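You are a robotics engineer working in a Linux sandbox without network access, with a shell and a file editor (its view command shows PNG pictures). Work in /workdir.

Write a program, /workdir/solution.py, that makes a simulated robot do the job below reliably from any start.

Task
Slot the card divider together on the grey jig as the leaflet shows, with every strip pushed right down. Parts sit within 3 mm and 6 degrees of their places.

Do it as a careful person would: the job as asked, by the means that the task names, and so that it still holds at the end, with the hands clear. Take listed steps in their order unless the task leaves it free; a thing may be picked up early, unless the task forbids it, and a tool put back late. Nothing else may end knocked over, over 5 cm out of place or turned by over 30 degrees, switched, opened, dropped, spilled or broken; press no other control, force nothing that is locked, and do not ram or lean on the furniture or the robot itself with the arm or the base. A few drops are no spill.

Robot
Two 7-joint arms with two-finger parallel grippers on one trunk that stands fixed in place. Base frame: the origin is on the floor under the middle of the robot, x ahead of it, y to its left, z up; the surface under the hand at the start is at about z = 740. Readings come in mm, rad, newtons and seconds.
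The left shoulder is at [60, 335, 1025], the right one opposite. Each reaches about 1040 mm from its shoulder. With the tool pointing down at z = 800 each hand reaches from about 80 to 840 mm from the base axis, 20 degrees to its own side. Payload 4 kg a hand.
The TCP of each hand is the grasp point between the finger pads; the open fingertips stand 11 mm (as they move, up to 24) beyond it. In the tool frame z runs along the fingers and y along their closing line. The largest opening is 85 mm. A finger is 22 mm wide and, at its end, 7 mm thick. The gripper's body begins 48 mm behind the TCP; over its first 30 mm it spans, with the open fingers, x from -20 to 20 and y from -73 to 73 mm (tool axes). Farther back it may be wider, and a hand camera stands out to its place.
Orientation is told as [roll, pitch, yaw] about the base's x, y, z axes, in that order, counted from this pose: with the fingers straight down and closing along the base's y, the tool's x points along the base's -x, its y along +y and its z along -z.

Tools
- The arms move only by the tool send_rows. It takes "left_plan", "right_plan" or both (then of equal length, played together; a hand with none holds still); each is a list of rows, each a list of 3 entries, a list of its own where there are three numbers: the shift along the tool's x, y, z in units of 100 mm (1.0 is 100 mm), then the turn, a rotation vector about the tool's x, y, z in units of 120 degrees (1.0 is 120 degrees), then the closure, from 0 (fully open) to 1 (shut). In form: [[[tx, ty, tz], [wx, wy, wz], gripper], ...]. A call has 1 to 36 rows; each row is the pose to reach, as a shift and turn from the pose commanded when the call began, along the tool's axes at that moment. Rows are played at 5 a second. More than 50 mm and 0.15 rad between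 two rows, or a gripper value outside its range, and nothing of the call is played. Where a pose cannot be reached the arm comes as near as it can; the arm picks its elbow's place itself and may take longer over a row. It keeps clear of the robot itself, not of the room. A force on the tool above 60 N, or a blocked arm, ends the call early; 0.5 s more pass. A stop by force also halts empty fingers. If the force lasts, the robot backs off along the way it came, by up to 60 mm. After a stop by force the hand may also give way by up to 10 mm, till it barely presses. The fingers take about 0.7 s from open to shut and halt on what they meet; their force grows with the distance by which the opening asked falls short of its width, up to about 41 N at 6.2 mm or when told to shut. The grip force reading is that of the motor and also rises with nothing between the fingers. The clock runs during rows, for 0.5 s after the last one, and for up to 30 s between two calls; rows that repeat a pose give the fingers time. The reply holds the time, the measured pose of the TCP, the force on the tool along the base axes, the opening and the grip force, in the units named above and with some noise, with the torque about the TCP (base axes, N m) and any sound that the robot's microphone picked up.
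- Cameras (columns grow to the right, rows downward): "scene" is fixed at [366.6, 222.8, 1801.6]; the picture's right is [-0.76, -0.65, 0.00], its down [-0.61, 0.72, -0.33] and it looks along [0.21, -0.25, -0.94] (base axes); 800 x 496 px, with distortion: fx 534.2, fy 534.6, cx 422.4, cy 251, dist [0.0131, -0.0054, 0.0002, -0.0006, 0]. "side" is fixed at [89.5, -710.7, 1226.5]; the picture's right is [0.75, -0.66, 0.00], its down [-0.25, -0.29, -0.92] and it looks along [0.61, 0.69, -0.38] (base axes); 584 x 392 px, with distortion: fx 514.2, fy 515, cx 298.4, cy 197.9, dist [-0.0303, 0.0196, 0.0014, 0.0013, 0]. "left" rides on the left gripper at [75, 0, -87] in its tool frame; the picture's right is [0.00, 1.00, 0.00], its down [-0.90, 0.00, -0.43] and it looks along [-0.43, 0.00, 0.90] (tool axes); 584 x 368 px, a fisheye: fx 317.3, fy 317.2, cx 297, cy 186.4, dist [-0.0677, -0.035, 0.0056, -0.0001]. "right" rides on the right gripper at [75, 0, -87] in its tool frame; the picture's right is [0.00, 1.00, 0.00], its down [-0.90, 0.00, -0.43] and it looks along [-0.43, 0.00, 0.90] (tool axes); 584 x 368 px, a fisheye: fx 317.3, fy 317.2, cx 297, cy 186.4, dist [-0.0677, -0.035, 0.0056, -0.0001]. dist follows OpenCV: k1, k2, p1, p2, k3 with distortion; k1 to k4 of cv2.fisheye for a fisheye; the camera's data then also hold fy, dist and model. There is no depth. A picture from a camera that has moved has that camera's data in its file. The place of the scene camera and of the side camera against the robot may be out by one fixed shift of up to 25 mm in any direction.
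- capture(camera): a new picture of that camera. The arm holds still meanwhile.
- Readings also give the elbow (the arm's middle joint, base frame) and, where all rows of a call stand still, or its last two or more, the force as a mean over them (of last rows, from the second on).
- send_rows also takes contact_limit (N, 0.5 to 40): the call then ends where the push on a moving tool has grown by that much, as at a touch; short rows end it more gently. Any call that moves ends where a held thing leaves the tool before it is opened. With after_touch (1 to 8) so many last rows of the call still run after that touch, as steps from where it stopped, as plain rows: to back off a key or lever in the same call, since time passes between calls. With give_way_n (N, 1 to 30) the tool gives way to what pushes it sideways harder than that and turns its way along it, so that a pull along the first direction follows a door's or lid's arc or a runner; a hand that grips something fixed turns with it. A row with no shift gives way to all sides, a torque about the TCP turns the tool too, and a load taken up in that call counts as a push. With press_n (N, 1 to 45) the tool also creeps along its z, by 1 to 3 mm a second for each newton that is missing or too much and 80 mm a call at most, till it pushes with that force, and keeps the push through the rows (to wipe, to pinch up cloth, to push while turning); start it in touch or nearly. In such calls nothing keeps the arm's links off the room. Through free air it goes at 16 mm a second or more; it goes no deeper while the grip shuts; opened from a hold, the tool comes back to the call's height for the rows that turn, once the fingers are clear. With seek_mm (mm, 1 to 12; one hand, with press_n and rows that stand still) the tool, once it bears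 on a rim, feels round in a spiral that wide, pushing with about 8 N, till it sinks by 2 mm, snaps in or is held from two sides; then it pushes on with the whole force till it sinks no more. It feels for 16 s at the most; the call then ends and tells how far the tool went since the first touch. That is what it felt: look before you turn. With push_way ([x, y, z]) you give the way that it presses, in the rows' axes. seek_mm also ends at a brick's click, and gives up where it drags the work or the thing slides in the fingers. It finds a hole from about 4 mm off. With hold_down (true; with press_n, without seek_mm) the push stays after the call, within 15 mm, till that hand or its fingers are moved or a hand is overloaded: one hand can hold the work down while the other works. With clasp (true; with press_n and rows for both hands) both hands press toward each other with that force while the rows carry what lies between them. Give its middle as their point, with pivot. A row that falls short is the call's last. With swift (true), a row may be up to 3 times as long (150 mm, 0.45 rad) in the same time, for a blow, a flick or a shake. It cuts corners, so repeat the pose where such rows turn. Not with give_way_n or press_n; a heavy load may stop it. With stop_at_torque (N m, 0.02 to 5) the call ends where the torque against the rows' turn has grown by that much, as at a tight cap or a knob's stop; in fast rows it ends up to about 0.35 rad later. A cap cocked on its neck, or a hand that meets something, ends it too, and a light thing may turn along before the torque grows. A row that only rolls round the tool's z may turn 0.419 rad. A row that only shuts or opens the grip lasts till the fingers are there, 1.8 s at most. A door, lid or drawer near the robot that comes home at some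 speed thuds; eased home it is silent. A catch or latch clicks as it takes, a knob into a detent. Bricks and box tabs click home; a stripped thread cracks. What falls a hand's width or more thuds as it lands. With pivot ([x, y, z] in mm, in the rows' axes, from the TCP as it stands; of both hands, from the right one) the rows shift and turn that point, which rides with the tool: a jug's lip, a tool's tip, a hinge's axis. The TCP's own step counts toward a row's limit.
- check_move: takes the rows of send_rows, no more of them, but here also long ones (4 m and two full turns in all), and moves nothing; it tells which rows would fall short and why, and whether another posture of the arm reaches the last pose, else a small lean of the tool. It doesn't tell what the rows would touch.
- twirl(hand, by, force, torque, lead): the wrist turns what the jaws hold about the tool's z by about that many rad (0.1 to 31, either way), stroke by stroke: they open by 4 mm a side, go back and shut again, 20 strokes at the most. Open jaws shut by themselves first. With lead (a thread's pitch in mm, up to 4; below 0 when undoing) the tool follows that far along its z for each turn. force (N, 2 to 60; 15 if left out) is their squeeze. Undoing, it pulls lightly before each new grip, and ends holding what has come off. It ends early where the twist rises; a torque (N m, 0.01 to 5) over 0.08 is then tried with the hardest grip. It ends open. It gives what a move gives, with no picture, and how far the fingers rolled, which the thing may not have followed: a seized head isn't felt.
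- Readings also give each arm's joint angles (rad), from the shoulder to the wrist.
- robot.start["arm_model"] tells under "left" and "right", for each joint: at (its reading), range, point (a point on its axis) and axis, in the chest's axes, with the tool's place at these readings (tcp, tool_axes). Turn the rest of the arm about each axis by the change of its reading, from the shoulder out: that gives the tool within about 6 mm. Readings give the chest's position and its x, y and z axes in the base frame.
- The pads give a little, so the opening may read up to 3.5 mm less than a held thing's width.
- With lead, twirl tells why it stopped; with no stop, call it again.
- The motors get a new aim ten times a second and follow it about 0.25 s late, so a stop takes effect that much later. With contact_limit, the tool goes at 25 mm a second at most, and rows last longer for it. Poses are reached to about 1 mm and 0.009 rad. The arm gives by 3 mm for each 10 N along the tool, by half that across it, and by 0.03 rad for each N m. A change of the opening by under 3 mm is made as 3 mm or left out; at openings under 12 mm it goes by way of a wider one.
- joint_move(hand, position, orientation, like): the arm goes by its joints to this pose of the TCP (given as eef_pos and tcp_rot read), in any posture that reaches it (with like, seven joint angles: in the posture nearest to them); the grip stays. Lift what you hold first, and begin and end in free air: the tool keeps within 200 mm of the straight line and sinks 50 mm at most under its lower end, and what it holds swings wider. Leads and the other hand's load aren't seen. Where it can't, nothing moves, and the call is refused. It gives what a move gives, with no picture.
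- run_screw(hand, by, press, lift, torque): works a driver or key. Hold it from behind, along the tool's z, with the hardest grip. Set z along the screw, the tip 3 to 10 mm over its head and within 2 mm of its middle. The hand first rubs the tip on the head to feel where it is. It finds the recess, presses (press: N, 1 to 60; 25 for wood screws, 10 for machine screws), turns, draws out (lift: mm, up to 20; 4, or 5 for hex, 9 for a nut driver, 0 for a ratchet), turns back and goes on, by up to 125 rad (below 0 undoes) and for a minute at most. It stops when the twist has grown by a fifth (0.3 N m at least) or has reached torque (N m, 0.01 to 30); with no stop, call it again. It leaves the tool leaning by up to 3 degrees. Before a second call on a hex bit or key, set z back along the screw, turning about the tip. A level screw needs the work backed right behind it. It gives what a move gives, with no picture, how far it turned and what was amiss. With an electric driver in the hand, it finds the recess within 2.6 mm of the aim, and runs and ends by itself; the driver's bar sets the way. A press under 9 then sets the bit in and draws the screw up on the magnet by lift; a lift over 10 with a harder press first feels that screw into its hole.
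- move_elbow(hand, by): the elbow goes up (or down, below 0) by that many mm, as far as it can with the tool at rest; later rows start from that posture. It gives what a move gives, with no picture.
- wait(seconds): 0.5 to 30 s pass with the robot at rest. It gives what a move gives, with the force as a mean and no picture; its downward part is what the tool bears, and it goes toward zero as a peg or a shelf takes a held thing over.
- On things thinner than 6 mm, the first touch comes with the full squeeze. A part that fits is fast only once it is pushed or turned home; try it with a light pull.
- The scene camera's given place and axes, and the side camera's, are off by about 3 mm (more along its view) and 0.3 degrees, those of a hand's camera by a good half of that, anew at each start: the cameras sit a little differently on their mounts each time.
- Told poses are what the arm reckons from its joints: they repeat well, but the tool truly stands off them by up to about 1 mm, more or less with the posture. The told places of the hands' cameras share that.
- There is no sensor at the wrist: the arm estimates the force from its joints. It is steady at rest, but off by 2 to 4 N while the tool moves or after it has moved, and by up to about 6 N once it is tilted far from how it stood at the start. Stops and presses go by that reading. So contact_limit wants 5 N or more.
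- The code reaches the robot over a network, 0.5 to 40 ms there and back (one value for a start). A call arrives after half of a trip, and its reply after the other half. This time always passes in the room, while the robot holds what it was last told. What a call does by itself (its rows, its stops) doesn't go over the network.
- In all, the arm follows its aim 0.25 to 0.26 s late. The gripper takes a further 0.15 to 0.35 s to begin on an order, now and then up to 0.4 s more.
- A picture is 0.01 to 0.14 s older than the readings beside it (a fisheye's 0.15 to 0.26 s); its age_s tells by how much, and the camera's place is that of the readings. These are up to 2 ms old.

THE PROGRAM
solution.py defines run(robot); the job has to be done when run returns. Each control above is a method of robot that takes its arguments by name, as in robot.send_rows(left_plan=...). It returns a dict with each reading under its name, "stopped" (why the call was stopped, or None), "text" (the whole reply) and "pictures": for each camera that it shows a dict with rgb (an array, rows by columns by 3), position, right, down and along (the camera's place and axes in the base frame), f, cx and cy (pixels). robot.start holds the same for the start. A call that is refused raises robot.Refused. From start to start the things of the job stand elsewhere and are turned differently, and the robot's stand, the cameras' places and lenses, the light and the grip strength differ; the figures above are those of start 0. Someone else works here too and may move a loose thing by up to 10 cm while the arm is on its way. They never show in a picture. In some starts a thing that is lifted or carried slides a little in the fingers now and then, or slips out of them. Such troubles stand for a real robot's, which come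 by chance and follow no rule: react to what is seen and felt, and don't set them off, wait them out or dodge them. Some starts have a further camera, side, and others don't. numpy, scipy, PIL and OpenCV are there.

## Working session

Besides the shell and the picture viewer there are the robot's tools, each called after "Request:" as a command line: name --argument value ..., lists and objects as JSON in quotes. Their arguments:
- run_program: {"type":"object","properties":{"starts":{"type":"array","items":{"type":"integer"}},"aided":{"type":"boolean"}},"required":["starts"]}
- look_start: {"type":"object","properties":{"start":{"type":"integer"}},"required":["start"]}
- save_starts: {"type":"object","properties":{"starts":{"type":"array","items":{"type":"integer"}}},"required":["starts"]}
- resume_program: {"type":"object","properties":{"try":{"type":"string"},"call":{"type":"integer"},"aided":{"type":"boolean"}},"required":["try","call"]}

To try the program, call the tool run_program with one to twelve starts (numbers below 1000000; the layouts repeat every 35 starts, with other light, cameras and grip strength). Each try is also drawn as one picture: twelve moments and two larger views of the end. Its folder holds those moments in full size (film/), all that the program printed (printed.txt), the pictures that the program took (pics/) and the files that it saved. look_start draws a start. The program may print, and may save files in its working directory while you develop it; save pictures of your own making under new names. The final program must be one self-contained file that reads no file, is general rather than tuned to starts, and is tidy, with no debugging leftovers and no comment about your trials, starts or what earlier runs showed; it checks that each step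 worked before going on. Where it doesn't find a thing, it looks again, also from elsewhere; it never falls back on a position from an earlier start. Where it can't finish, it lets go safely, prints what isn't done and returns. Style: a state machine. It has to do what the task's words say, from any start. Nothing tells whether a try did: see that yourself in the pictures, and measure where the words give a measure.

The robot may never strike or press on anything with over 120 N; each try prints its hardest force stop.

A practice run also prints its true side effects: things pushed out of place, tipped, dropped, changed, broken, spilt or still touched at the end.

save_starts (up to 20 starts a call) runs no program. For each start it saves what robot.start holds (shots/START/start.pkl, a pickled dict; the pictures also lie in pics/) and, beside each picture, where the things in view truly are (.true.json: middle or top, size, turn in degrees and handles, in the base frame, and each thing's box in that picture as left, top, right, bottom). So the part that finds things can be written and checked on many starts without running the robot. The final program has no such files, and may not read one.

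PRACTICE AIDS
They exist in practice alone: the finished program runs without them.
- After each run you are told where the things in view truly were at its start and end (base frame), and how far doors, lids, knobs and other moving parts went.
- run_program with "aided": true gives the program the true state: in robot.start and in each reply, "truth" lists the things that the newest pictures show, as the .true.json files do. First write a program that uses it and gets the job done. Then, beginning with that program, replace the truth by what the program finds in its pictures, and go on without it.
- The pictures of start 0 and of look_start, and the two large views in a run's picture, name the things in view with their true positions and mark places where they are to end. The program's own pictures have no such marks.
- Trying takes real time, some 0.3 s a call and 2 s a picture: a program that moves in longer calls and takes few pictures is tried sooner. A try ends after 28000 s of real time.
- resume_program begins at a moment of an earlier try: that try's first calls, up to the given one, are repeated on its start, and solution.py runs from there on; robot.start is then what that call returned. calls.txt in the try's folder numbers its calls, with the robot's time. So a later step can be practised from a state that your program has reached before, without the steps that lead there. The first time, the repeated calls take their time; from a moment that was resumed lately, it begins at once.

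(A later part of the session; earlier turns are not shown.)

```bash
cd /workdir && cat src/b_sight.py && cat src/d_stray.py
```

```text
# ---------------------------------------------------------------- seeing

TINTS = np.array([0.0, 0.4, 1.6, 0.85, 0.9])


class View:
    """A picture of a hand's camera, with the camera's place."""

    def __init__(self, picture, hand):
        self.position = np.array(picture["position"], float) + hand.tool.axes @ hand.camera_shift
        self.axes = Rotation.from_matrix(np.array([picture[k] for k in ("right", "down", "along")]).T).as_matrix()
        self.focal = np.array([picture["f"], picture["fy"]])
        self.centre = np.array([picture["cx"], picture["cy"]])
        self.lens = np.r_[np.array(picture["dist"])[::-1], 1.0]
        self.rgb = cv2.GaussianBlur(picture["rgb"].astype(np.float32), (0, 0), 0.6) + 6
        self.shape = self.rgb.shape[:2]
        red, green, blue = np.moveaxis(self.rgb, -1, 0)
        self.grey = self.rgb.mean(-1)
        self.light = np.log(self.grey)
        self.red = np.clip((np.log(red / green) - 0.3) / 0.25, 0, 1)
        self.tan = np.clip((np.log(red / blue) - 0.08) / 0.32, 0, 1) * (1 - self.red)
        self.tint = np.interp(np.log(red / green), (-0.2, 0.0, 0.25, 0.65), (-0.2, 0.4, 1.0, 1.6))
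        self.lit_red = np.maximum(red - 1.25 * green, 0)
        self.lit_red /= np.percentile(self.lit_red[self.red > 0.9], 80) if (self.red > 0.9).any() else 255
        self.rays = self.pixel_rays()
        self.free = self.free_of_gripper(hand.tool, hand.width)

    def project(self, points):
        seen = (points - self.position) @ self.axes
        radius = np.hypot(seen[..., 0], seen[..., 1]) + 1e-9
        angle = np.minimum(np.arctan2(radius, seen[..., 2]), 1.3)
        return seen[..., :2] * (angle * np.polyval(self.lens, angle ** 2) / radius)[..., None] * self.focal + self.centre

    def pixel_offsets(self):
        return (np.moveaxis(np.indices(self.shape)[::-1], 0, -1) - self.centre) / self.focal + 1e-9

    def pixel_rays(self):
        offsets, angles = self.pixel_offsets(), np.linspace(0, 1.3, 200)
        angle = np.interp(np.linalg.norm(offsets, axis=-1), angles * np.polyval(self.lens, angles ** 2), angles)[..., None]
        return np.concatenate([unit(offsets) * np.sin(angle), np.cos(angle)], -1) @ self.axes.T

    def free_of_gripper(self, tool, opening):
        """1 where the picture shows the room, 0 on the gripper and beyond the lens's circle."""
        free = (np.linalg.norm(self.pixel_offsets(), axis=-1) < 0.9).astype(np.float32)
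        free[-14:] = 0
        balls = gripper_balls(opening)
        centres = tool.to_base(balls[:, :3])
        sizes = self.focal[0] * (balls[:, 3] + 4.5) / np.linalg.norm(centres - self.position, axis=1)
        for pixel, size in zip(self.project(centres), sizes):
            cv2.circle(free, (int(pixel[0]), int(pixel[1])), int(size), 0, -1)
        return free

    def sample(self, image, points, outside=0.0):
        pixels = self.project(points)
        return ndimage.map_coordinates(image, [pixels[..., 1], pixels[..., 0]], order=1, cval=outside)

    def render(self, blocks):
        """What the picture would show of the blocks and the table: distance, material and face of each pixel."""
        rays = self.rays
        distance = (TABLE_Z - self.position[2]) / np.minimum(rays[..., 2], -1e-3)
        material, face = np.full(self.shape, GREEN), np.zeros(self.shape, int)
        for frame, half, stuff in blocks:
            outline = self.project(frame.to_base(lattice(*[np.linspace(-h, h, 2 + int(h / 15)) for h in half])))
            low, high = np.maximum(outline.min(0) - 2, 0).astype(int), np.maximum(outline.max(0) + 3, 0).astype(int)
            window = np.s_[low[1]:high[1], low[0]:high[0]]
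            local, start = rays[window] @ frame.axes + 1e-12, frame.to_local(self.position)
            entries, exits = ((side * np.sign(local) * half - start) / local for side in (-1, 1))
            entry = entries.max(-1)
            hit = (entry < exits.min(-1)) & (entry > 0) & (entry < distance[window])
            distance[window][hit], material[window][hit] = entry[hit], stuff
            face[window][hit] = entries.argmax(-1)[hit] + 1
        return distance, material, face

    def visible(self, points, distance, slack=3.0):
        """Whether nothing of a rendering, nor the gripper, hides the points."""
        return ((self.sample(distance, points) + slack > np.linalg.norm(points - self.position, axis=-1))
                & (self.sample(self.free, points) > 0.99))


def relief(image, valid, blur):
    """How each valid pixel stands out from the valid ones around it."""
    around = cv2.GaussianBlur(image * valid, (0, 0), blur) / (cv2.GaussianBlur(valid, (0, 0), blur) + 1e-6)
    return (image - around) * valid


class Pattern:
    """What a view should show of a thing. `behind` holds each pixel's distance to the other things."""

    def __init__(self, view, blocks, behind, red_tops=False):
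        distance, material, face = view.render(blocks)
        hidden = (behind < distance) | (red_tops & (material == CARD))
        self.view, self.image = view, view.lit_red if red_tops else view.tint
        self.valid = view.free * ~ndimage.binary_dilation(hidden, iterations=2)
        self.expected = ((material == RED) & (face == 3) if red_tops else TINTS[material]).astype(np.float32)
        self.distance, self.covered = distance, material != GREEN

    def pick(self, wanted, anchors, count):
        """Some of the wanted pixels, and their places at the distance of the nearest anchor pixel."""
        chosen = np.random.default_rng(0).permutation(np.flatnonzero(wanted))[:count]
        nearest = ndimage.distance_transform_edt(~anchors, return_distances=False, return_indices=True)
        distance = self.distance[tuple(nearest)].reshape(-1, 1)[chosen]
        return chosen, self.view.position + self.view.rays.reshape(-1, 3)[chosen] * distance

    def areas(self):
        """Points on and around the thing, and a score for how well their tints match."""
        chosen, points = self.pick(ndimage.maximum_filter(self.covered, 51) * self.valid, self.covered, 800)
        expected = cv2.GaussianBlur(self.expected, (0, 0), 4).ravel()[chosen]
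        image = np.where(self.view.free, cv2.GaussianBlur(self.image, (0, 0), 4), np.nan)
        return points, lambda moved: -np.nan_to_num(np.abs(self.view.sample(image, moved, np.nan) - expected), nan=0.2).sum(-1)

    def outlines(self, blur):
        """Points along the thing's outlines, and a score for how well their contrasts match."""
        weights = relief(self.expected, self.valid, blur)
        chosen, points = self.pick(np.abs(weights) > 0.03, weights > 0.03, int(400 + 3000 / blur))
        image = relief(self.image, self.view.free, blur)
        return points, lambda moved: self.view.sample(image, moved) @ weights.ravel()[chosen]

    def agreement(self):
        """The correlation between the expected and the seen outlines; 0 if bare table shows in the thing's place."""
        tint, valid = cv2.GaussianBlur(self.view.tint, (0, 0), 2), self.valid > 0
        inside, around = tint[valid & ndimage.binary_erosion(self.covered, iterations=3)], tint[valid & ~self.covered]
        if around.size and (inside < np.percentile(around, 20) + 0.17).sum() > 0.04 * inside.size + 300:
            return 0.0
        expected, seen = (relief(image, self.valid, 3.0) for image in (self.expected, self.image))
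        near = np.abs(expected) > 0.03
        return expected[near] @ seen[near] / (np.linalg.norm(expected[near]) * np.linalg.norm(seen[near]) + 1e-9)


def best_fit(frame, points, score, spans, steps):
    """Shifts the frame along its x, y and z and turns it to where its points score best."""
    points, heading = points - frame.origin, turn(Z, -frame.yaw)
    best, spans, steps = np.zeros(4), np.array(spans, float), np.array(steps, float)
    for _ in range(4):
        tries = best + lattice(*[step * np.arange(-count, count + 1) for step, count in zip(steps, np.round(spans / steps))])
        scores = [score(points @ turn(Z, -part[:, 3]) + (frame.origin + part[:, :3] @ heading)[:, None])
                  for part in np.array_split(tries, 1 + len(tries) // 500)]
        best, steps = tries[np.concatenate(scores).argmax()], steps / 2
        spans = steps * (spans > 0)
    return Frame(frame.origin + best[:3] @ heading, turn(Z, best[3]) @ frame.axes)


def locate(view, shape, others, frame, search=0.0, red_tops=False):
    """Fits a thing that is about at the frame, or up to `search` away; returns its frame and its agreement."""
    behind = view.render(others)[0]
    for spans, steps in [((search, search, 0, 0.45), (16, 16, 1, 0.15)), ((48, 48, 0, 0.1), (8, 8, 1, 0.1))] if search else []:
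        frame = best_fit(frame, *Pattern(view, shape(frame), behind).areas(), spans, steps)
    for blur, spans, steps in [(3.0, (9, 9, 0, 0.06), (3, 3, 1, 0.03)), (2.0, (3, 3, 4, 0.016), (1.5, 1.5, 4, 0.008))]:
        frame = best_fit(frame, *Pattern(view, shape(frame), behind).outlines(blur), spans, steps)
    frame = best_fit(frame, *Pattern(view, shape(frame), behind, red_tops).outlines(1.3), (1, 1, 2, 0.006), (0.5, 0.5, 2, 0.003))
    return frame, Pattern(view, shape(frame), behind).agreement()


def slide_to_fit(view, kind, strip, others):
    """Fits an upright strip along its own length; returns its frame and its agreement."""
    behind = view.render(others)[0]
    for blur, span, step in [(3.0, 18, 2), (1.5, 2, 0.5)]:
        strip = best_fit(strip, *Pattern(view, strip_blocks(kind, strip), behind).outlines(blur), (0, span, 0, 0), (1, step, 1, 1))
    return strip, Pattern(view, strip_blocks(kind, strip), behind).agreement()


def find_corner(view, guess):
    """The frame of the table's cut corner, with x pointing off the table, or None."""
    red, green, blue = np.moveaxis(np.log(view.rgb), -1, 0)
    greenness = np.where(view.free, np.clip(green - (red + blue) / 2, -0.05, 0.2), np.nan)
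    offsets = lattice((-32, -14, -6, -2, 2, 6, 14, 32), np.arange(-70, 71, 10), [0])
    edges = [ORIGIN] + [Frame.level(0, side * CORNER_CUT / 2, 0, side * np.pi / 4).child(side * 70 * Y) for side in (-1, 1)]
    inside = np.tile(offsets[:, 0] < 0, len(edges))

    def points(corner):
        return np.concatenate([(corner @ edge).to_base(offsets) for edge in edges])

    def contrast(moved):
        values = view.sample(greenness, moved, np.nan)
        pairs = values[..., inside] - np.flip(values[..., ~inside].reshape(*values.shape[:-1], len(edges), 4, -1), -2).reshape(*values.shape[:-1], -1)
        return np.nan_to_num(pairs).mean(-1)

    corner = best_fit(guess, points(guess), contrast, (144, 144, 0, 0.1), (12, 12, 1, 0.1))
    return corner if contrast(points(corner)) > 0.04 else None


def flutes(view, points, across):
    """The corrugation of a cut edge, sampled each half mm: its wave, and how clearly it shows.

    The two halves of the edge turn light and dark in turn, half a period apart.
    """
    halves = np.stack([view.sample(view.grey, points + side * across) + 1 for side in (0.65, -0.65)])
    halves = halves / ndimage.uniform_filter1d(halves, int(2 * FLUTE), axis=-1) - 1
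    turning = halves * np.exp(1j * np.pi * np.arange(halves.shape[-1]) / FLUTE)
    one, other = ndimage.uniform_filter1d(turning, int(4 * FLUTE), axis=-1)
    opposed = -(one * other.conj()).real
    return halves[0] - halves[1], np.sign(opposed) * np.sqrt(np.abs(opposed))


def peaks(values, width):
    """The flat indices of the values, with those first that are the highest within the width, from the highest down."""
    return np.argsort(-np.where(values == ndimage.maximum_filter(values, width), values, -np.inf).ravel())


class Hold:
    """How a strip sits in the fingers, told from the corrugation that the hand's camera sees on its top edge."""

    ALONG = np.arange(-70, 90, 0.5)
    SHOWN = ((ALONG > -54) & (ALONG < -24)) | ((ALONG > 25) & (ALONG < 80))

    def __init__(self, view, tool, strip):
        self.first = self.strip = strip
        self.top = self.first.to_base([0, 0, HEIGHT / 2])[2]
        self.wave = unit(self.waves(view, tool)[0, self.SHOWN])

    def waves(self, view, tool):
        """The waves along the three lines that look most like the edge, the likeliest first."""
        offset, slope = np.meshgrid(np.arange(-3, 3.1, 0.1), np.arange(-0.012, 0.013, 0.002), indexing="ij")
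        lines = np.stack(np.broadcast_arrays(self.ALONG, offset[..., None] + slope[..., None] * self.ALONG, self.top), -1)
        waves, strengths = flutes(view, tool.to_base(lines), tool.axes[:, 1])
        return waves.reshape(-1, len(self.ALONG))[peaks(strengths[..., self.SHOWN].sum(-1), 13)[:3]]

    def update(self, view, tool):
        """Finds out how the strip has slid, sunk and tilted; tells whether the view bears that out."""
        camera, along = tool.to_local(view.position), self.ALONG[self.SHOWN]

        def match(wave, motions):
            slide, sink, tilt = motions.T[..., None]
            x, z = slide + along * np.cos(tilt / 100), self.top + sink - along * np.sin(tilt / 100)
            seen = camera[0] + (x - camera[0]) * (self.top - camera[2]) / (z - camera[2])
            return unit(np.interp(seen, self.ALONG, wave) + 1e-9) @ self.wave - 0.01 * np.abs(slide[:, 0])

        ranges = np.arange(-4.5, 4.6, 0.9), np.arange(-16, 23, 0.8), np.arange(-30, 31, 1.2)
        motions = lattice(*ranges)
        wave, matches = max(((wave, match(wave, motions)) for wave in self.waves(view, tool)), key=lambda pair: pair[1].max())
        fits = [optimize.minimize(lambda motion: -match(wave, motion[None])[0], start, method="Powell")
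                for start in motions[peaks(matches.reshape([len(values) for values in ranges]), 3)[:12]]]
        best = min(fits, key=lambda fit: fit.fun)
        slide, self.sink, self.tilt = best.x / [1, 1, 100]
        pivot, tilted = self.top * Z, turn(Y, self.tilt)
        self.strip = Frame(pivot + [slide, 0, self.sink] + tilted @ (self.first.origin - pivot), tilted @ self.first.axes)
        self.match = -best.fun
        return self.match > 0.8


# ---------------------------------------------------------------- finding a strip that has fallen

class Evidence:
    """What a view shows beyond the known things, projected onto the table, which is taken as the complex plane.

    area: above 0 where a stray face explains the picture better than the known things do.
    edges: the unexplained edges, with twice their direction as the phase.
    cover: the height of the known thing that each line of sight meets.
    """

    SIZE = 720

    def __init__(self, view, blocks, middle):
        self.corner = middle[:2] - self.SIZE / 2
        self.camera = (view.position - [*self.corner, TABLE_Z]).astype(np.float32)
        floor = lattice(*[np.arange(self.SIZE)] * 2, [0]) + [*self.corner, TABLE_Z]
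        pixels = view.project(floor).reshape(self.SIZE, self.SIZE, 2).astype(np.float32)

        def flat(image):
            return cv2.remap(image.astype(np.float32), pixels, None, cv2.INTER_LINEAR)

        distance, material, face = view.render(blocks)
        steps = sum(ndimage.morphological_gradient(image, 2) > 0 for image in (material, face))
        expected = flat((steps > 0) | (ndimage.morphological_gradient(distance, 2) > 8))
        free, tan = cv2.erode(flat(view.free), np.ones((5, 5))), flat(view.tan)
        colour = cv2.GaussianBlur(np.log(flat(view.rgb) + 12), (0, 0), 0.8)
        slopes = ((1j * (np.gradient(colour, axis=0) + 1j * np.gradient(colour, axis=1))) ** 2).mean(-1)
        edges = slopes / (np.abs(slopes) + 0.035 ** 2)
        rough = cv2.GaussianBlur(np.abs(edges) ** 2, (0, 0), 1.5)
        strange = cv2.erode(flat(~np.isin(material, (WOOD, CARD))), np.ones((5, 5)))
        missing = cv2.GaussianBlur(expected, (0, 0), 1.0) * np.clip(1 - 3 * rough, 0, 1)
        self.area = free * (tan * np.maximum(strange, 1.5 * missing) - 1.5 * (1 - cv2.dilate(tan, np.ones((3, 3)))) - 0.6 * rough * (1 - strange))
        self.edges = free * edges * cv2.dilate(tan, np.ones((5, 5))) * (1 - 0.85 * cv2.dilate(expected, np.ones((5, 5))))
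        self.cover = cv2.erode(flat(view.position[2] + distance * view.rays[..., 2] - TABLE_Z), np.ones((3, 3))).ravel()

    def blur(self, width):
        """Sets how wide, in mm, the evidence is spread out for scoring."""
        area = cv2.GaussianBlur(self.area, (0, 0), width)
        edges = ndimage.gaussian_filter(self.edges.astype(np.complex64), width) * np.sqrt(width)
        self.spread = area.astype(np.float32).ravel(), edges.astype(np.complex64).ravel()

    def look_up(self, points):
        """For points given from the map's corner: their cells, whether they are in sight, and the rays to them."""
        rays = points - self.camera
        rays /= -rays[..., 2:]
        row, column = (np.clip(self.camera[k] + 0.5 + rays[..., k] * self.camera[2], 0, self.SIZE - 1).astype(np.int32) for k in (0, 1))
        cells = row * self.SIZE + column
        return cells, points[..., 2] > self.cover[cells] - 3, rays

    def score(self, faces, normals, outlines, directions):
        cells, seen, rays = self.look_up(faces)
        area = (self.spread[0][cells] * seen).mean(-1) * np.abs((rays[:, len(rays[0]) // 2] * normals).sum(-1))
        cells, seen, rays = self.look_up(outlines)
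        along = directions[..., :2] + rays[..., :2] * directions[..., 2:]
        along = along[..., 0] + 1j * along[..., 1]
        return area + 1.5 * ((self.spread[1][cells] * (along ** 2).conj()).real / (np.abs(along) + 0.1) * seen).mean(-1)


def strip_samples(kind):
    """Points on a strip's face, and points on its outline with the outline's direction there."""
    slotted, middles, half = 1 if kind.slots_up else -1, teeth(kind).mean(1), kind.length / 2
    faces = lattice([0], np.add.outer(middles, (-8, 8)).ravel(), (-26, -9, 9, 26))
    lengthwise = lattice([0], np.add.outer(middles, (-8, 8)).ravel(), (-HEIGHT / 2, HEIGHT / 2))
    across = np.r_[lattice([0], (-half, half), (-27, -9, 9, 27)), lattice([0], kind.slots, (8 * slotted, 23 * slotted))]
    return faces, np.r_[lengthwise, across], np.repeat([Y, Z], (len(lengthwise), len(across)), axis=0)


def find_stray(kind, views, blocks, middle):
    """The pose of a strip that the views show about the middle, besides the known blocks, and its score.

    Many random poses climb side by side while the evidence is sharpened, and the worse ones drop out.
    """
    evidence = [Evidence(view, blocks, middle) for view in views]
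    samples = [part.astype(np.float32) for part in strip_samples(kind)]
    corner, random = np.array([*evidence[0].corner, TABLE_Z]), np.random.default_rng(0)

    def scores(origins, axes):
        faces, outlines, directions = (part @ axes.transpose(0, 2, 1).astype(np.float32) for part in samples)
        shift = (origins - corner)[:, None].astype(np.float32)
        faces, outlines = faces + shift, outlines + shift
        sunk = np.maximum(-outlines[..., 2], 0).mean(-1)
        return np.mean([each.score(faces, axes[..., 0], outlines, directions) for each in evidence], axis=0) - 0.02 * sunk - 0.05 * (axes[:, 2, 2] < -0.6)

    count = 60000
    origins = np.c_[middle[:2] + random.uniform(-140, 140, (count, 2)), np.zeros(count)]
    angles = np.c_[random.uniform(-np.pi, np.pi, count), random.normal(0, 0.15, count),
                   np.pi / 2 * random.integers(-1, 2, count) + random.normal(0, 0.35, count)]
    axes = Rotation.from_euler("ZXY", angles).as_matrix()
    origins[:, 2] = TABLE_Z + np.abs(axes[:, 2]) @ [1.5, kind.length / 2, HEIGHT / 2] + np.minimum(random.exponential(25, count), 92)
    for width, keep, brood, rounds in [(9, 500, 10, 5), (6, 250, 14, 6), (4, 100, 24, 8), (2.5, 30, 40, 10), (1.5, 8, 80, 10)]:
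        for each in evidence:
            each.blur(width)
        if len(origins) < count:
            origins = np.tile(origins, (2, 1))
            axes = np.r_[axes, axes @ turn(Y, np.pi)]
        best = np.concatenate([scores(origins[k:k + 4000], axes[k:k + 4000]) for k in range(0, len(origins), 4000)])
        kept = np.argsort(-best)[:keep]
        origins, axes, best = origins[kept], axes[kept], best[kept]
        for _ in range(rounds):
            size = width * random.uniform(0.1, 1.6, (keep * brood, 1))
            moved = np.repeat(origins, brood, 0) + size * random.normal(size=(keep * brood, 3))
            turned = np.repeat(axes, brood, 0) @ Rotation.from_rotvec(size * random.normal(size=(keep * brood, 3)) / [90, 35, 90]).as_matrix()
            tried = scores(moved, turned)
            top = tried.reshape(keep, brood).argmax(1) + brood * np.arange(keep)
            better = tried[top] > best
            origins[better], axes[better], best[better] = moved[top[better]], turned[top[better]], tried[top[better]]
    return Frame(origins[best.argmax()], axes[best.argmax()]), best.max()


def find_strip(kind, views, blocks, middle, places):
    """Like find_stray; but a strip that stands upright in one of the given places is known by its whole outline."""
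    for place in places:
        if np.linalg.norm((place.origin - middle)[:2]) < 130:
            strip, agreement = sorted((slide_to_fit(view, kind, place, blocks) for view in views), key=lambda fit: fit[1])[len(views) // 2]
            if agreement > 0.5:
                return strip, agreement
    return find_stray(kind, views, blocks, middle)
```

```bash
cd /workdir && cat src/d_take.py && sed -n 1,240p src/e_job.py
```

```text
# ---------------------------------------------------------------- getting hold of a strip that has fallen

BITE, APPROACH = 19.0, 35.0


@dataclass
class Pinch:
    """A way to take a strip by its faces: the tool's pose and opening, and how the strip then sits in the fingers."""
    tool: Frame
    opening: float
    strip: Frame


def pinch_on(strip, along, slant, skew, yaw):
    """A pinch on the top edge. The tool is slanted in the strip's plane, and skewed out of it."""
    edge = strip.child([0, along, HEIGHT / 2], turn(X, slant))
    opening = 17 + BITE * abs(np.tan(skew))
    middle = edge.child(-BITE / 2 / np.cos(skew) * Z, turn(Y, skew) @ tool_axes(yaw))
    shut = edge.child((tip_depth(0) - BITE) * Z, tool_axes(yaw))
    return Pinch(middle.child((BITE / 2 - tip_depth(opening)) * Z), opening, shut.inverse() @ strip)


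def plan_pinch(kind, strip, room, random):
    """The best pinch for which the arm has the reach and the hand has room, or None."""
    end = kind.length / 2 - FINGER_HALF - 2
    options = lattice(np.linspace(-end, end, 25), np.linspace(-0.78, 0.78, 7), np.arange(-0.87, 0.9, 0.174), (-np.pi / 2, np.pi / 2))
    costs = np.abs(options) @ [0.02, 3, 7, 0] + random.uniform(0, 1, len(options))
    best, best_merit = None, -np.inf
    for option, cost in sorted(zip(options, costs), key=lambda pair: pair[1]):
        if 9 - cost < best_merit:
            break
        pinch = pinch_on(strip, *option)
        tilt, heading = tilt_and_heading(pinch.tool.axes)
        approach = [pinch.tool.child(-back * Z) for back in (0, 15, APPROACH)]
        camera_above = pinch.strip.to_local(CAMERA_IN_TOOL)[2] > HEIGHT
        if (camera_above and np.linalg.norm(tilt) < 1.25 and abs(heading - np.pi) < 2.1
                and all(reachable(kind.side, pose) for pose in approach)):
            balls = hand_balls(pinch.opening)
            approach += [approach[-1].shifted(rise * Z) for rise in (20, 40, 70)]
            gap = (room(np.array([pose.to_base(balls[:, :3]) for pose in approach])) - balls[:, 3]).min()
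            merit = min(gap, 9) - cost - 2 * np.linalg.norm(tilt)
            if gap > 2 and merit > best_merit:
                best, best_merit = pinch, merit
    return best


def plan_drag(kind, strip, goal, blocks, random):
    """Where to press on a strip with the shut fingers, and by what shift to drag it toward the goal."""
    wanted = (goal - strip.origin) * [1, 1, 0]
    shifts = turn(Z, np.array([0, 0.35, -0.35, 0.7, -0.7, 1.05, -1.05, 1.5, -1.5])) @ wanted
    paths = np.linspace(0, 1, 2 + int(np.linalg.norm(wanted) / 8))[:, None, None] * shifts
    outline = strip.to_base(strip_outline(kind))
    snags = (heights_under(outline + paths[:, :, None], blocks, 3.0) > outline[:, 2] + 3).sum(-1)
    gains = np.linalg.norm(wanted) - np.linalg.norm(wanted - paths, axis=-1) + 0.3 * np.minimum(np.linalg.norm(paths, axis=-1), 60)
    balls, plans = hand_balls(0), []
    for spot, yaw in product(lattice([0], np.linspace(-0.4, 0.4, 7) * kind.length, (-24, 0, 24, 35)), (0, np.pi / 2)):
        axes = tool_axes(np.pi + wrap(strip.yaw + yaw, np.pi))
        tool = Frame(strip.to_base(spot) + tip_depth(0) * Z, axes)
        points = tool.to_base(balls[::3, :3])
        hindered = (heights_under(points + paths[:, :, None], blocks, 9.0) > points[:, 2] - balls[::3, 3] + 2).any(-1)
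        hindered |= snags > snags[0] + 1
        spans = np.linalg.norm(wrist_offset(kind.side, tool) + paths, axis=-1)
        hindered |= (spans < REACH[0]) | (spans > REACH[1])
        merits = np.where(np.logical_or.accumulate(hindered), -np.inf, gains)
        best = np.unravel_index(merits.argmax(), merits.shape)
        plans.append((merits[best] * random.uniform(0.9, 1) - np.abs(spot) @ [0, 0.1, 0.5], tool, paths[best]))
    return max(plans, key=lambda plan: plan[0])[1:]


# ---------------------------------------------------------------- the job

CARRY_CLEARANCE = 28.0
SEATED = 2.5
PATIENCE = 30


class Fixture:
    """The jig or a stand, with the strips that are in it. `home` is where it belongs."""

    def __init__(self, name, body, front, side):
        self.name, self.body, self.front, self.side = name, body, front, side
        self.frame = self.home = None
        self.strips = []

    def blocks(self, frame=None):
        frame = frame or self.frame
        return self.body(frame) + [block for kind, place in self.strips for block in strip_blocks(kind, frame @ place)]


class State(Enum):
    SURVEY = auto()
    CALIBRATE = auto()
    DRAW_JIG_NEAR = auto()
    NEXT_STRIP = auto()
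    PICK = auto()
    CARRY = auto()
    INSERT = auto()
    PRESS = auto()
    SET_DOWN = auto()
    SEARCH = auto()
    TAKE = auto()
    SLIDE_OUT = auto()
    PUT_BACK = auto()
    GIVE_UP = auto()
    DONE = auto()


class Job:
    """The state machine: each state is a method that returns the next state."""

    def __init__(self, robot):
        self.robot = robot
        self.hands = {side: Hand(robot, side) for side in SHOULDER}
        self.jig = Fixture("jig", jig_blocks, JIG_HALF[0], "left")
        self.stands = {kind: Fixture(f"stand of the {kind.name} strips", partial(stand_blocks, kind),
                                     kind.stand_half[0], kind.side) for kind in KINDS}
        for kind, stand in self.stands.items():
            stand.strips = [(kind, place_in_stand(row)) for row in kind.rows]
        self.fixtures = [*self.stands.values(), self.jig]
        self.to_do = [(kind, place_on_jig(kind, offset)) for kind in KINDS for offset in kind.places]
        self.workplace = self.strip = self.in_hand = self.hold = None
        self.corners, self.random = {}, np.random.default_rng(0)
        self.visits = Counter()

    def run(self, state=State.SURVEY):
        while state is not State.DONE:
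            self.visits[state] += 1
            try:
                if self.visits[state] > PATIENCE:
                    raise Trouble("it keeps failing")
                state = getattr(self, state.name.lower())()
            except (Trouble, self.robot.Refused) as trouble:
                print(f"The step {state.name} cannot be done: {trouble}.")
                state = State.DONE if self.visits[State.GIVE_UP] else State.GIVE_UP

    # What the strip that is next in the leaflet's order needs.

    @property
    def kind(self):
        return self.to_do[0][0]

    @property
    def place(self):
        return self.jig.frame @ self.to_do[0][1]

    @property
    def hand(self):
        return self.hands[self.kind.side]

    def use(self, side):
        """The hand of that side, once the other one is out of its way."""
        self.hands["right" if side == "left" else "left"].park()
        return self.hands[side]

    # Looking at the jig and the stands.

    def blocks(self, without=None):
        return [block for fixture in self.fixtures if fixture is not without and fixture.frame for block in fixture.blocks()]

    def fit(self, fixture, view, guess, search=0.0):
        """The fixture's frame as the view shows it, or None."""
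        is_jig = fixture is self.jig
        attempt = partial(locate, view, fixture.blocks, self.blocks(fixture), guess, red_tops=is_jig)
        frame, agreement = attempt(search)
        if agreement < 0.5 and not search:
            frame, agreement = max((frame, agreement), attempt(32.0), key=lambda fit: fit[1])
        return frame if agreement > (0.3 if is_jig else 0.42) else None

    def find(self, fixture, hand, guess):
        """Searches for a fixture from above the guess, and then from all around it."""
        for shift in [(0, 0), (-60, 120), (-60, -120), (-160, 0), (120, 0)]:
            around = guess.shifted([*shift, 0])
            frame = self.fit(fixture, hand.look_down(around.origin, np.pi, 400.0), around, 200.0)
            if frame:
                return frame.at_height(TABLE_Z)
        raise Trouble(f"the {fixture.name} is not to be seen")

    def observe(self, fixture, hand, yaw=np.pi, point=np.zeros(3)):
        """Brings the fixture's frame up to date, and returns the view. A stand belongs where someone has put it."""
        for _ in range(3):
            view = hand.look_down(fixture.frame.to_base(point), fixture.frame.yaw + yaw)
            frame = self.fit(fixture, view, fixture.frame)
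            if frame:
                fixture.frame = frame.at_height(TABLE_Z)
                return view
            found = self.find(fixture, hand, fixture.frame)
            if fixture is not self.jig and not found.near(fixture.frame, 40.0):
                fixture.home = Frame(fixture.home.origin + found.origin - fixture.frame.origin, found.axes)
            fixture.frame = found
        raise Trouble(f"the {fixture.name} does not look as it should")

    # Getting ready.

    def survey(self):
        for side, hand in self.hands.items():
            hand.unwind(Frame(np.array([600.0, 300.0 * OUTWARD[side], 1020.0]), tool_axes(np.pi, CAMERA_LEAN)))
        for stand in self.stands.values():
            stand.frame = self.find(stand, self.hands[stand.side], Frame.level(680, 320 * OUTWARD[stand.side], TABLE_Z, 0))
        return State.CALIBRATE

    def calibrate(self):
        """Each camera sees its stand from two opposite yaws: half of the difference is the camera's own error."""
        for kind, stand in self.stands.items():
            hand, frames = self.use(kind.side), []
            for yaw in (-kind.pick_yaw, kind.pick_yaw):
                frames.append(self.fit(stand, hand.look_down(stand.frame.to_base(-50 * X), stand.frame.yaw + yaw), stand.frame))
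            if not all(frames):
                return State.SURVEY
            middle = Frame((frames[0].origin + frames[1].origin) / 2, frames[1].axes)
            stand.frame = stand.home = middle.at_height(TABLE_Z)
            error = frames[1].origin - middle.origin + (middle.origin[2] - TABLE_Z) * Z
            hand.camera_shift = hand.camera_shift - error @ hand.tool.axes
        between = np.mean([stand.frame.origin for stand in self.stands.values()], axis=0)
        self.jig.side = "left" if between[1] > 0 else "right"
        hand = self.use(self.jig.side)
        self.jig.frame = self.jig.home = self.find(self.jig, hand, Frame.level(*between, 0))
        self.observe(self.jig, hand)
        front_row = self.stands[LONG].frame.to_base(LONG.rows[0] * X)[0] - self.stand_overreach(LONG)
        pulls = [overreach(kind.side, grip_on(kind, self.jig.frame @ place).at_height(FREE_HEIGHT + 20)) + 15
                 for kind, place in self.to_do]
        self.workplace = self.jig.frame.shifted(-max(*pulls, self.jig.frame.to_base(max(LONG.places) * X)[0] - front_row) * X)
        return State.DRAW_JIG_NEAR

    def stand_overreach(self, kind):
        last = self.stands[kind].frame @ place_in_stand(kind.rows[-1])
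        return max(overreach(kind.side, grip_on(kind, last).at_height(FREE_HEIGHT)), 0)

    def slide_jig(self, goal):
        """One stroke of both hands that moves the jig toward the goal, either sideways or along x.

        The fingers bear on the walls' faces for the one and on the walls' ends for the other;
        to draw the empty jig from afar, they straddle its nearest forks.
        """
        jig, hands = self.jig, list(self.hands.values())
        ahead, aside, _ = goal.origin - jig.frame.origin
        sideways = abs(aside) > 9
        by_forks = ahead < 0 and not sideways and not jig.strips
        goal = goal.shifted(-ahead * X) if sideways else goal
        opening, play = FORK_WIDTH + 9 if by_forks else 0, 4.5

        def poses(frame, gap, rise=0.0):
            if sideways:
                x, y, yaw = 0, WALL_OUT + FINGER_HALF + gap, np.pi / 2
            elif by_forks:
                x, y, yaw = LONG.rows[0] + gap - play, FORK_END + 2, np.pi / 2
            else:
                x, y, yaw = -np.sign(ahead) * (WALL_HALF + FINGER_HALF + gap), (WALL_IN + WALL_OUT) / 2, np.pi
            return [frame.child([x, side * y, WALL_TOP - 15 + tip_depth(opening) + rise], tool_axes(-side * yaw))
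                    for side in (OUTWARD[hand.side] for hand in hands)]

        for hand in hands:
            hand.park()
        for hand, pose in zip(hands, poses(jig.frame, play, 72)):
            hand.travel(pose, opening)
        if move_together(hands, poses(jig.frame, play), step=5.0, contact_limit=10.0):
            move_together(hands, poses(goal, -5), step=8.0, contact_limit=40.0)
            short = np.mean([hand.tool.origin - pose.origin for hand, pose in zip(hands, poses(goal, 0))], axis=0)
            jig.frame = goal.shifted(short).at_height(TABLE_Z)
            move_together(hands, poses(jig.frame, play), step=10.0)
        move_together(hands, [hand.aim.shifted(72 * Z) for hand in hands], step=25.0)

    def draw_jig_near(self):
        """Brings the jig within reach, and far enough forward for the long strips to pass the rows behind them."""
        self.slide_jig(self.workplace)
        return State.NEXT_STRIP

    # Slotting the strips in.

    def next_strip(self):
        """Looks at the jig, and then at the strip: the front one of its stand, unless one is already out."""
        if not self.to_do:
            return State.PUT_BACK
        kind, hand, stand = self.kind, self.use(self.kind.side), self.stands[self.kind]
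        self.observe(self.jig, hand, kind.pick_yaw + self.to_do[0][1].yaw)
        if not self.jig.frame.near(self.workplace, 15.0, 0.1):
            return State.DRAW_JIG_NEAR
        if self.strip:
            view = hand.look_down(self.strip.origin, self.strip.yaw + kind.pick_yaw, 260.0, (-90, 0))
        else:
            row = stand.strips[0][1]
            view = self.observe(stand, hand, kind.pick_yaw, row.origin - 50 * X)
            del stand.strips[0]
            self.strip = stand.frame @ row
        self.strip, agreement = slide_to_fit(view, kind, self.strip, self.blocks())
        return State.PICK if agreement > 0.4 else State.SEARCH

    def pick(self):
        """Takes the upright strip by its top edge; a stand with rows out of reach is drawn nearer by it."""
        kind, hand, stand = self.kind, self.hand, self.stands[self.kind]
        grip = grip_on(kind, self.strip)
        if hand.travel(grip.shifted(38 * Z), 22.0) and hand.feel(grip):
            hand.grip(0)
        if not hand.holding:
            return State.SEARCH
        self.in_hand = (grip.inverse() @ self.strip).shifted((grip.origin - hand.tool.origin) @ grip.axes * [1, 0, 1])
        self.hold = Hold(hand.look(), hand.tool, self.in_hand)
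        pull = self.stand_overreach(kind)
        if pull > 5 and abs(stand.frame.to_local(self.strip.origin)[0]) < stand.front:
            hand.move(grip.shifted(-pull * X), step=10.0)
            stand.frame = stand.frame.shifted((hand.tool.origin[0] - grip.origin[0]) * X)
        return State.CARRY

    def carry_through(self, *poses):
        """Carries the held strip over the things, through the tool poses as seen from above; tells whether it is still held."""
        hand, blocks, goals = self.hand, self.blocks(), []
        outline = self.in_hand.to_base(strip_outline(self.kind))
        for leg in zip((hand.aim, *poses), poses):
```

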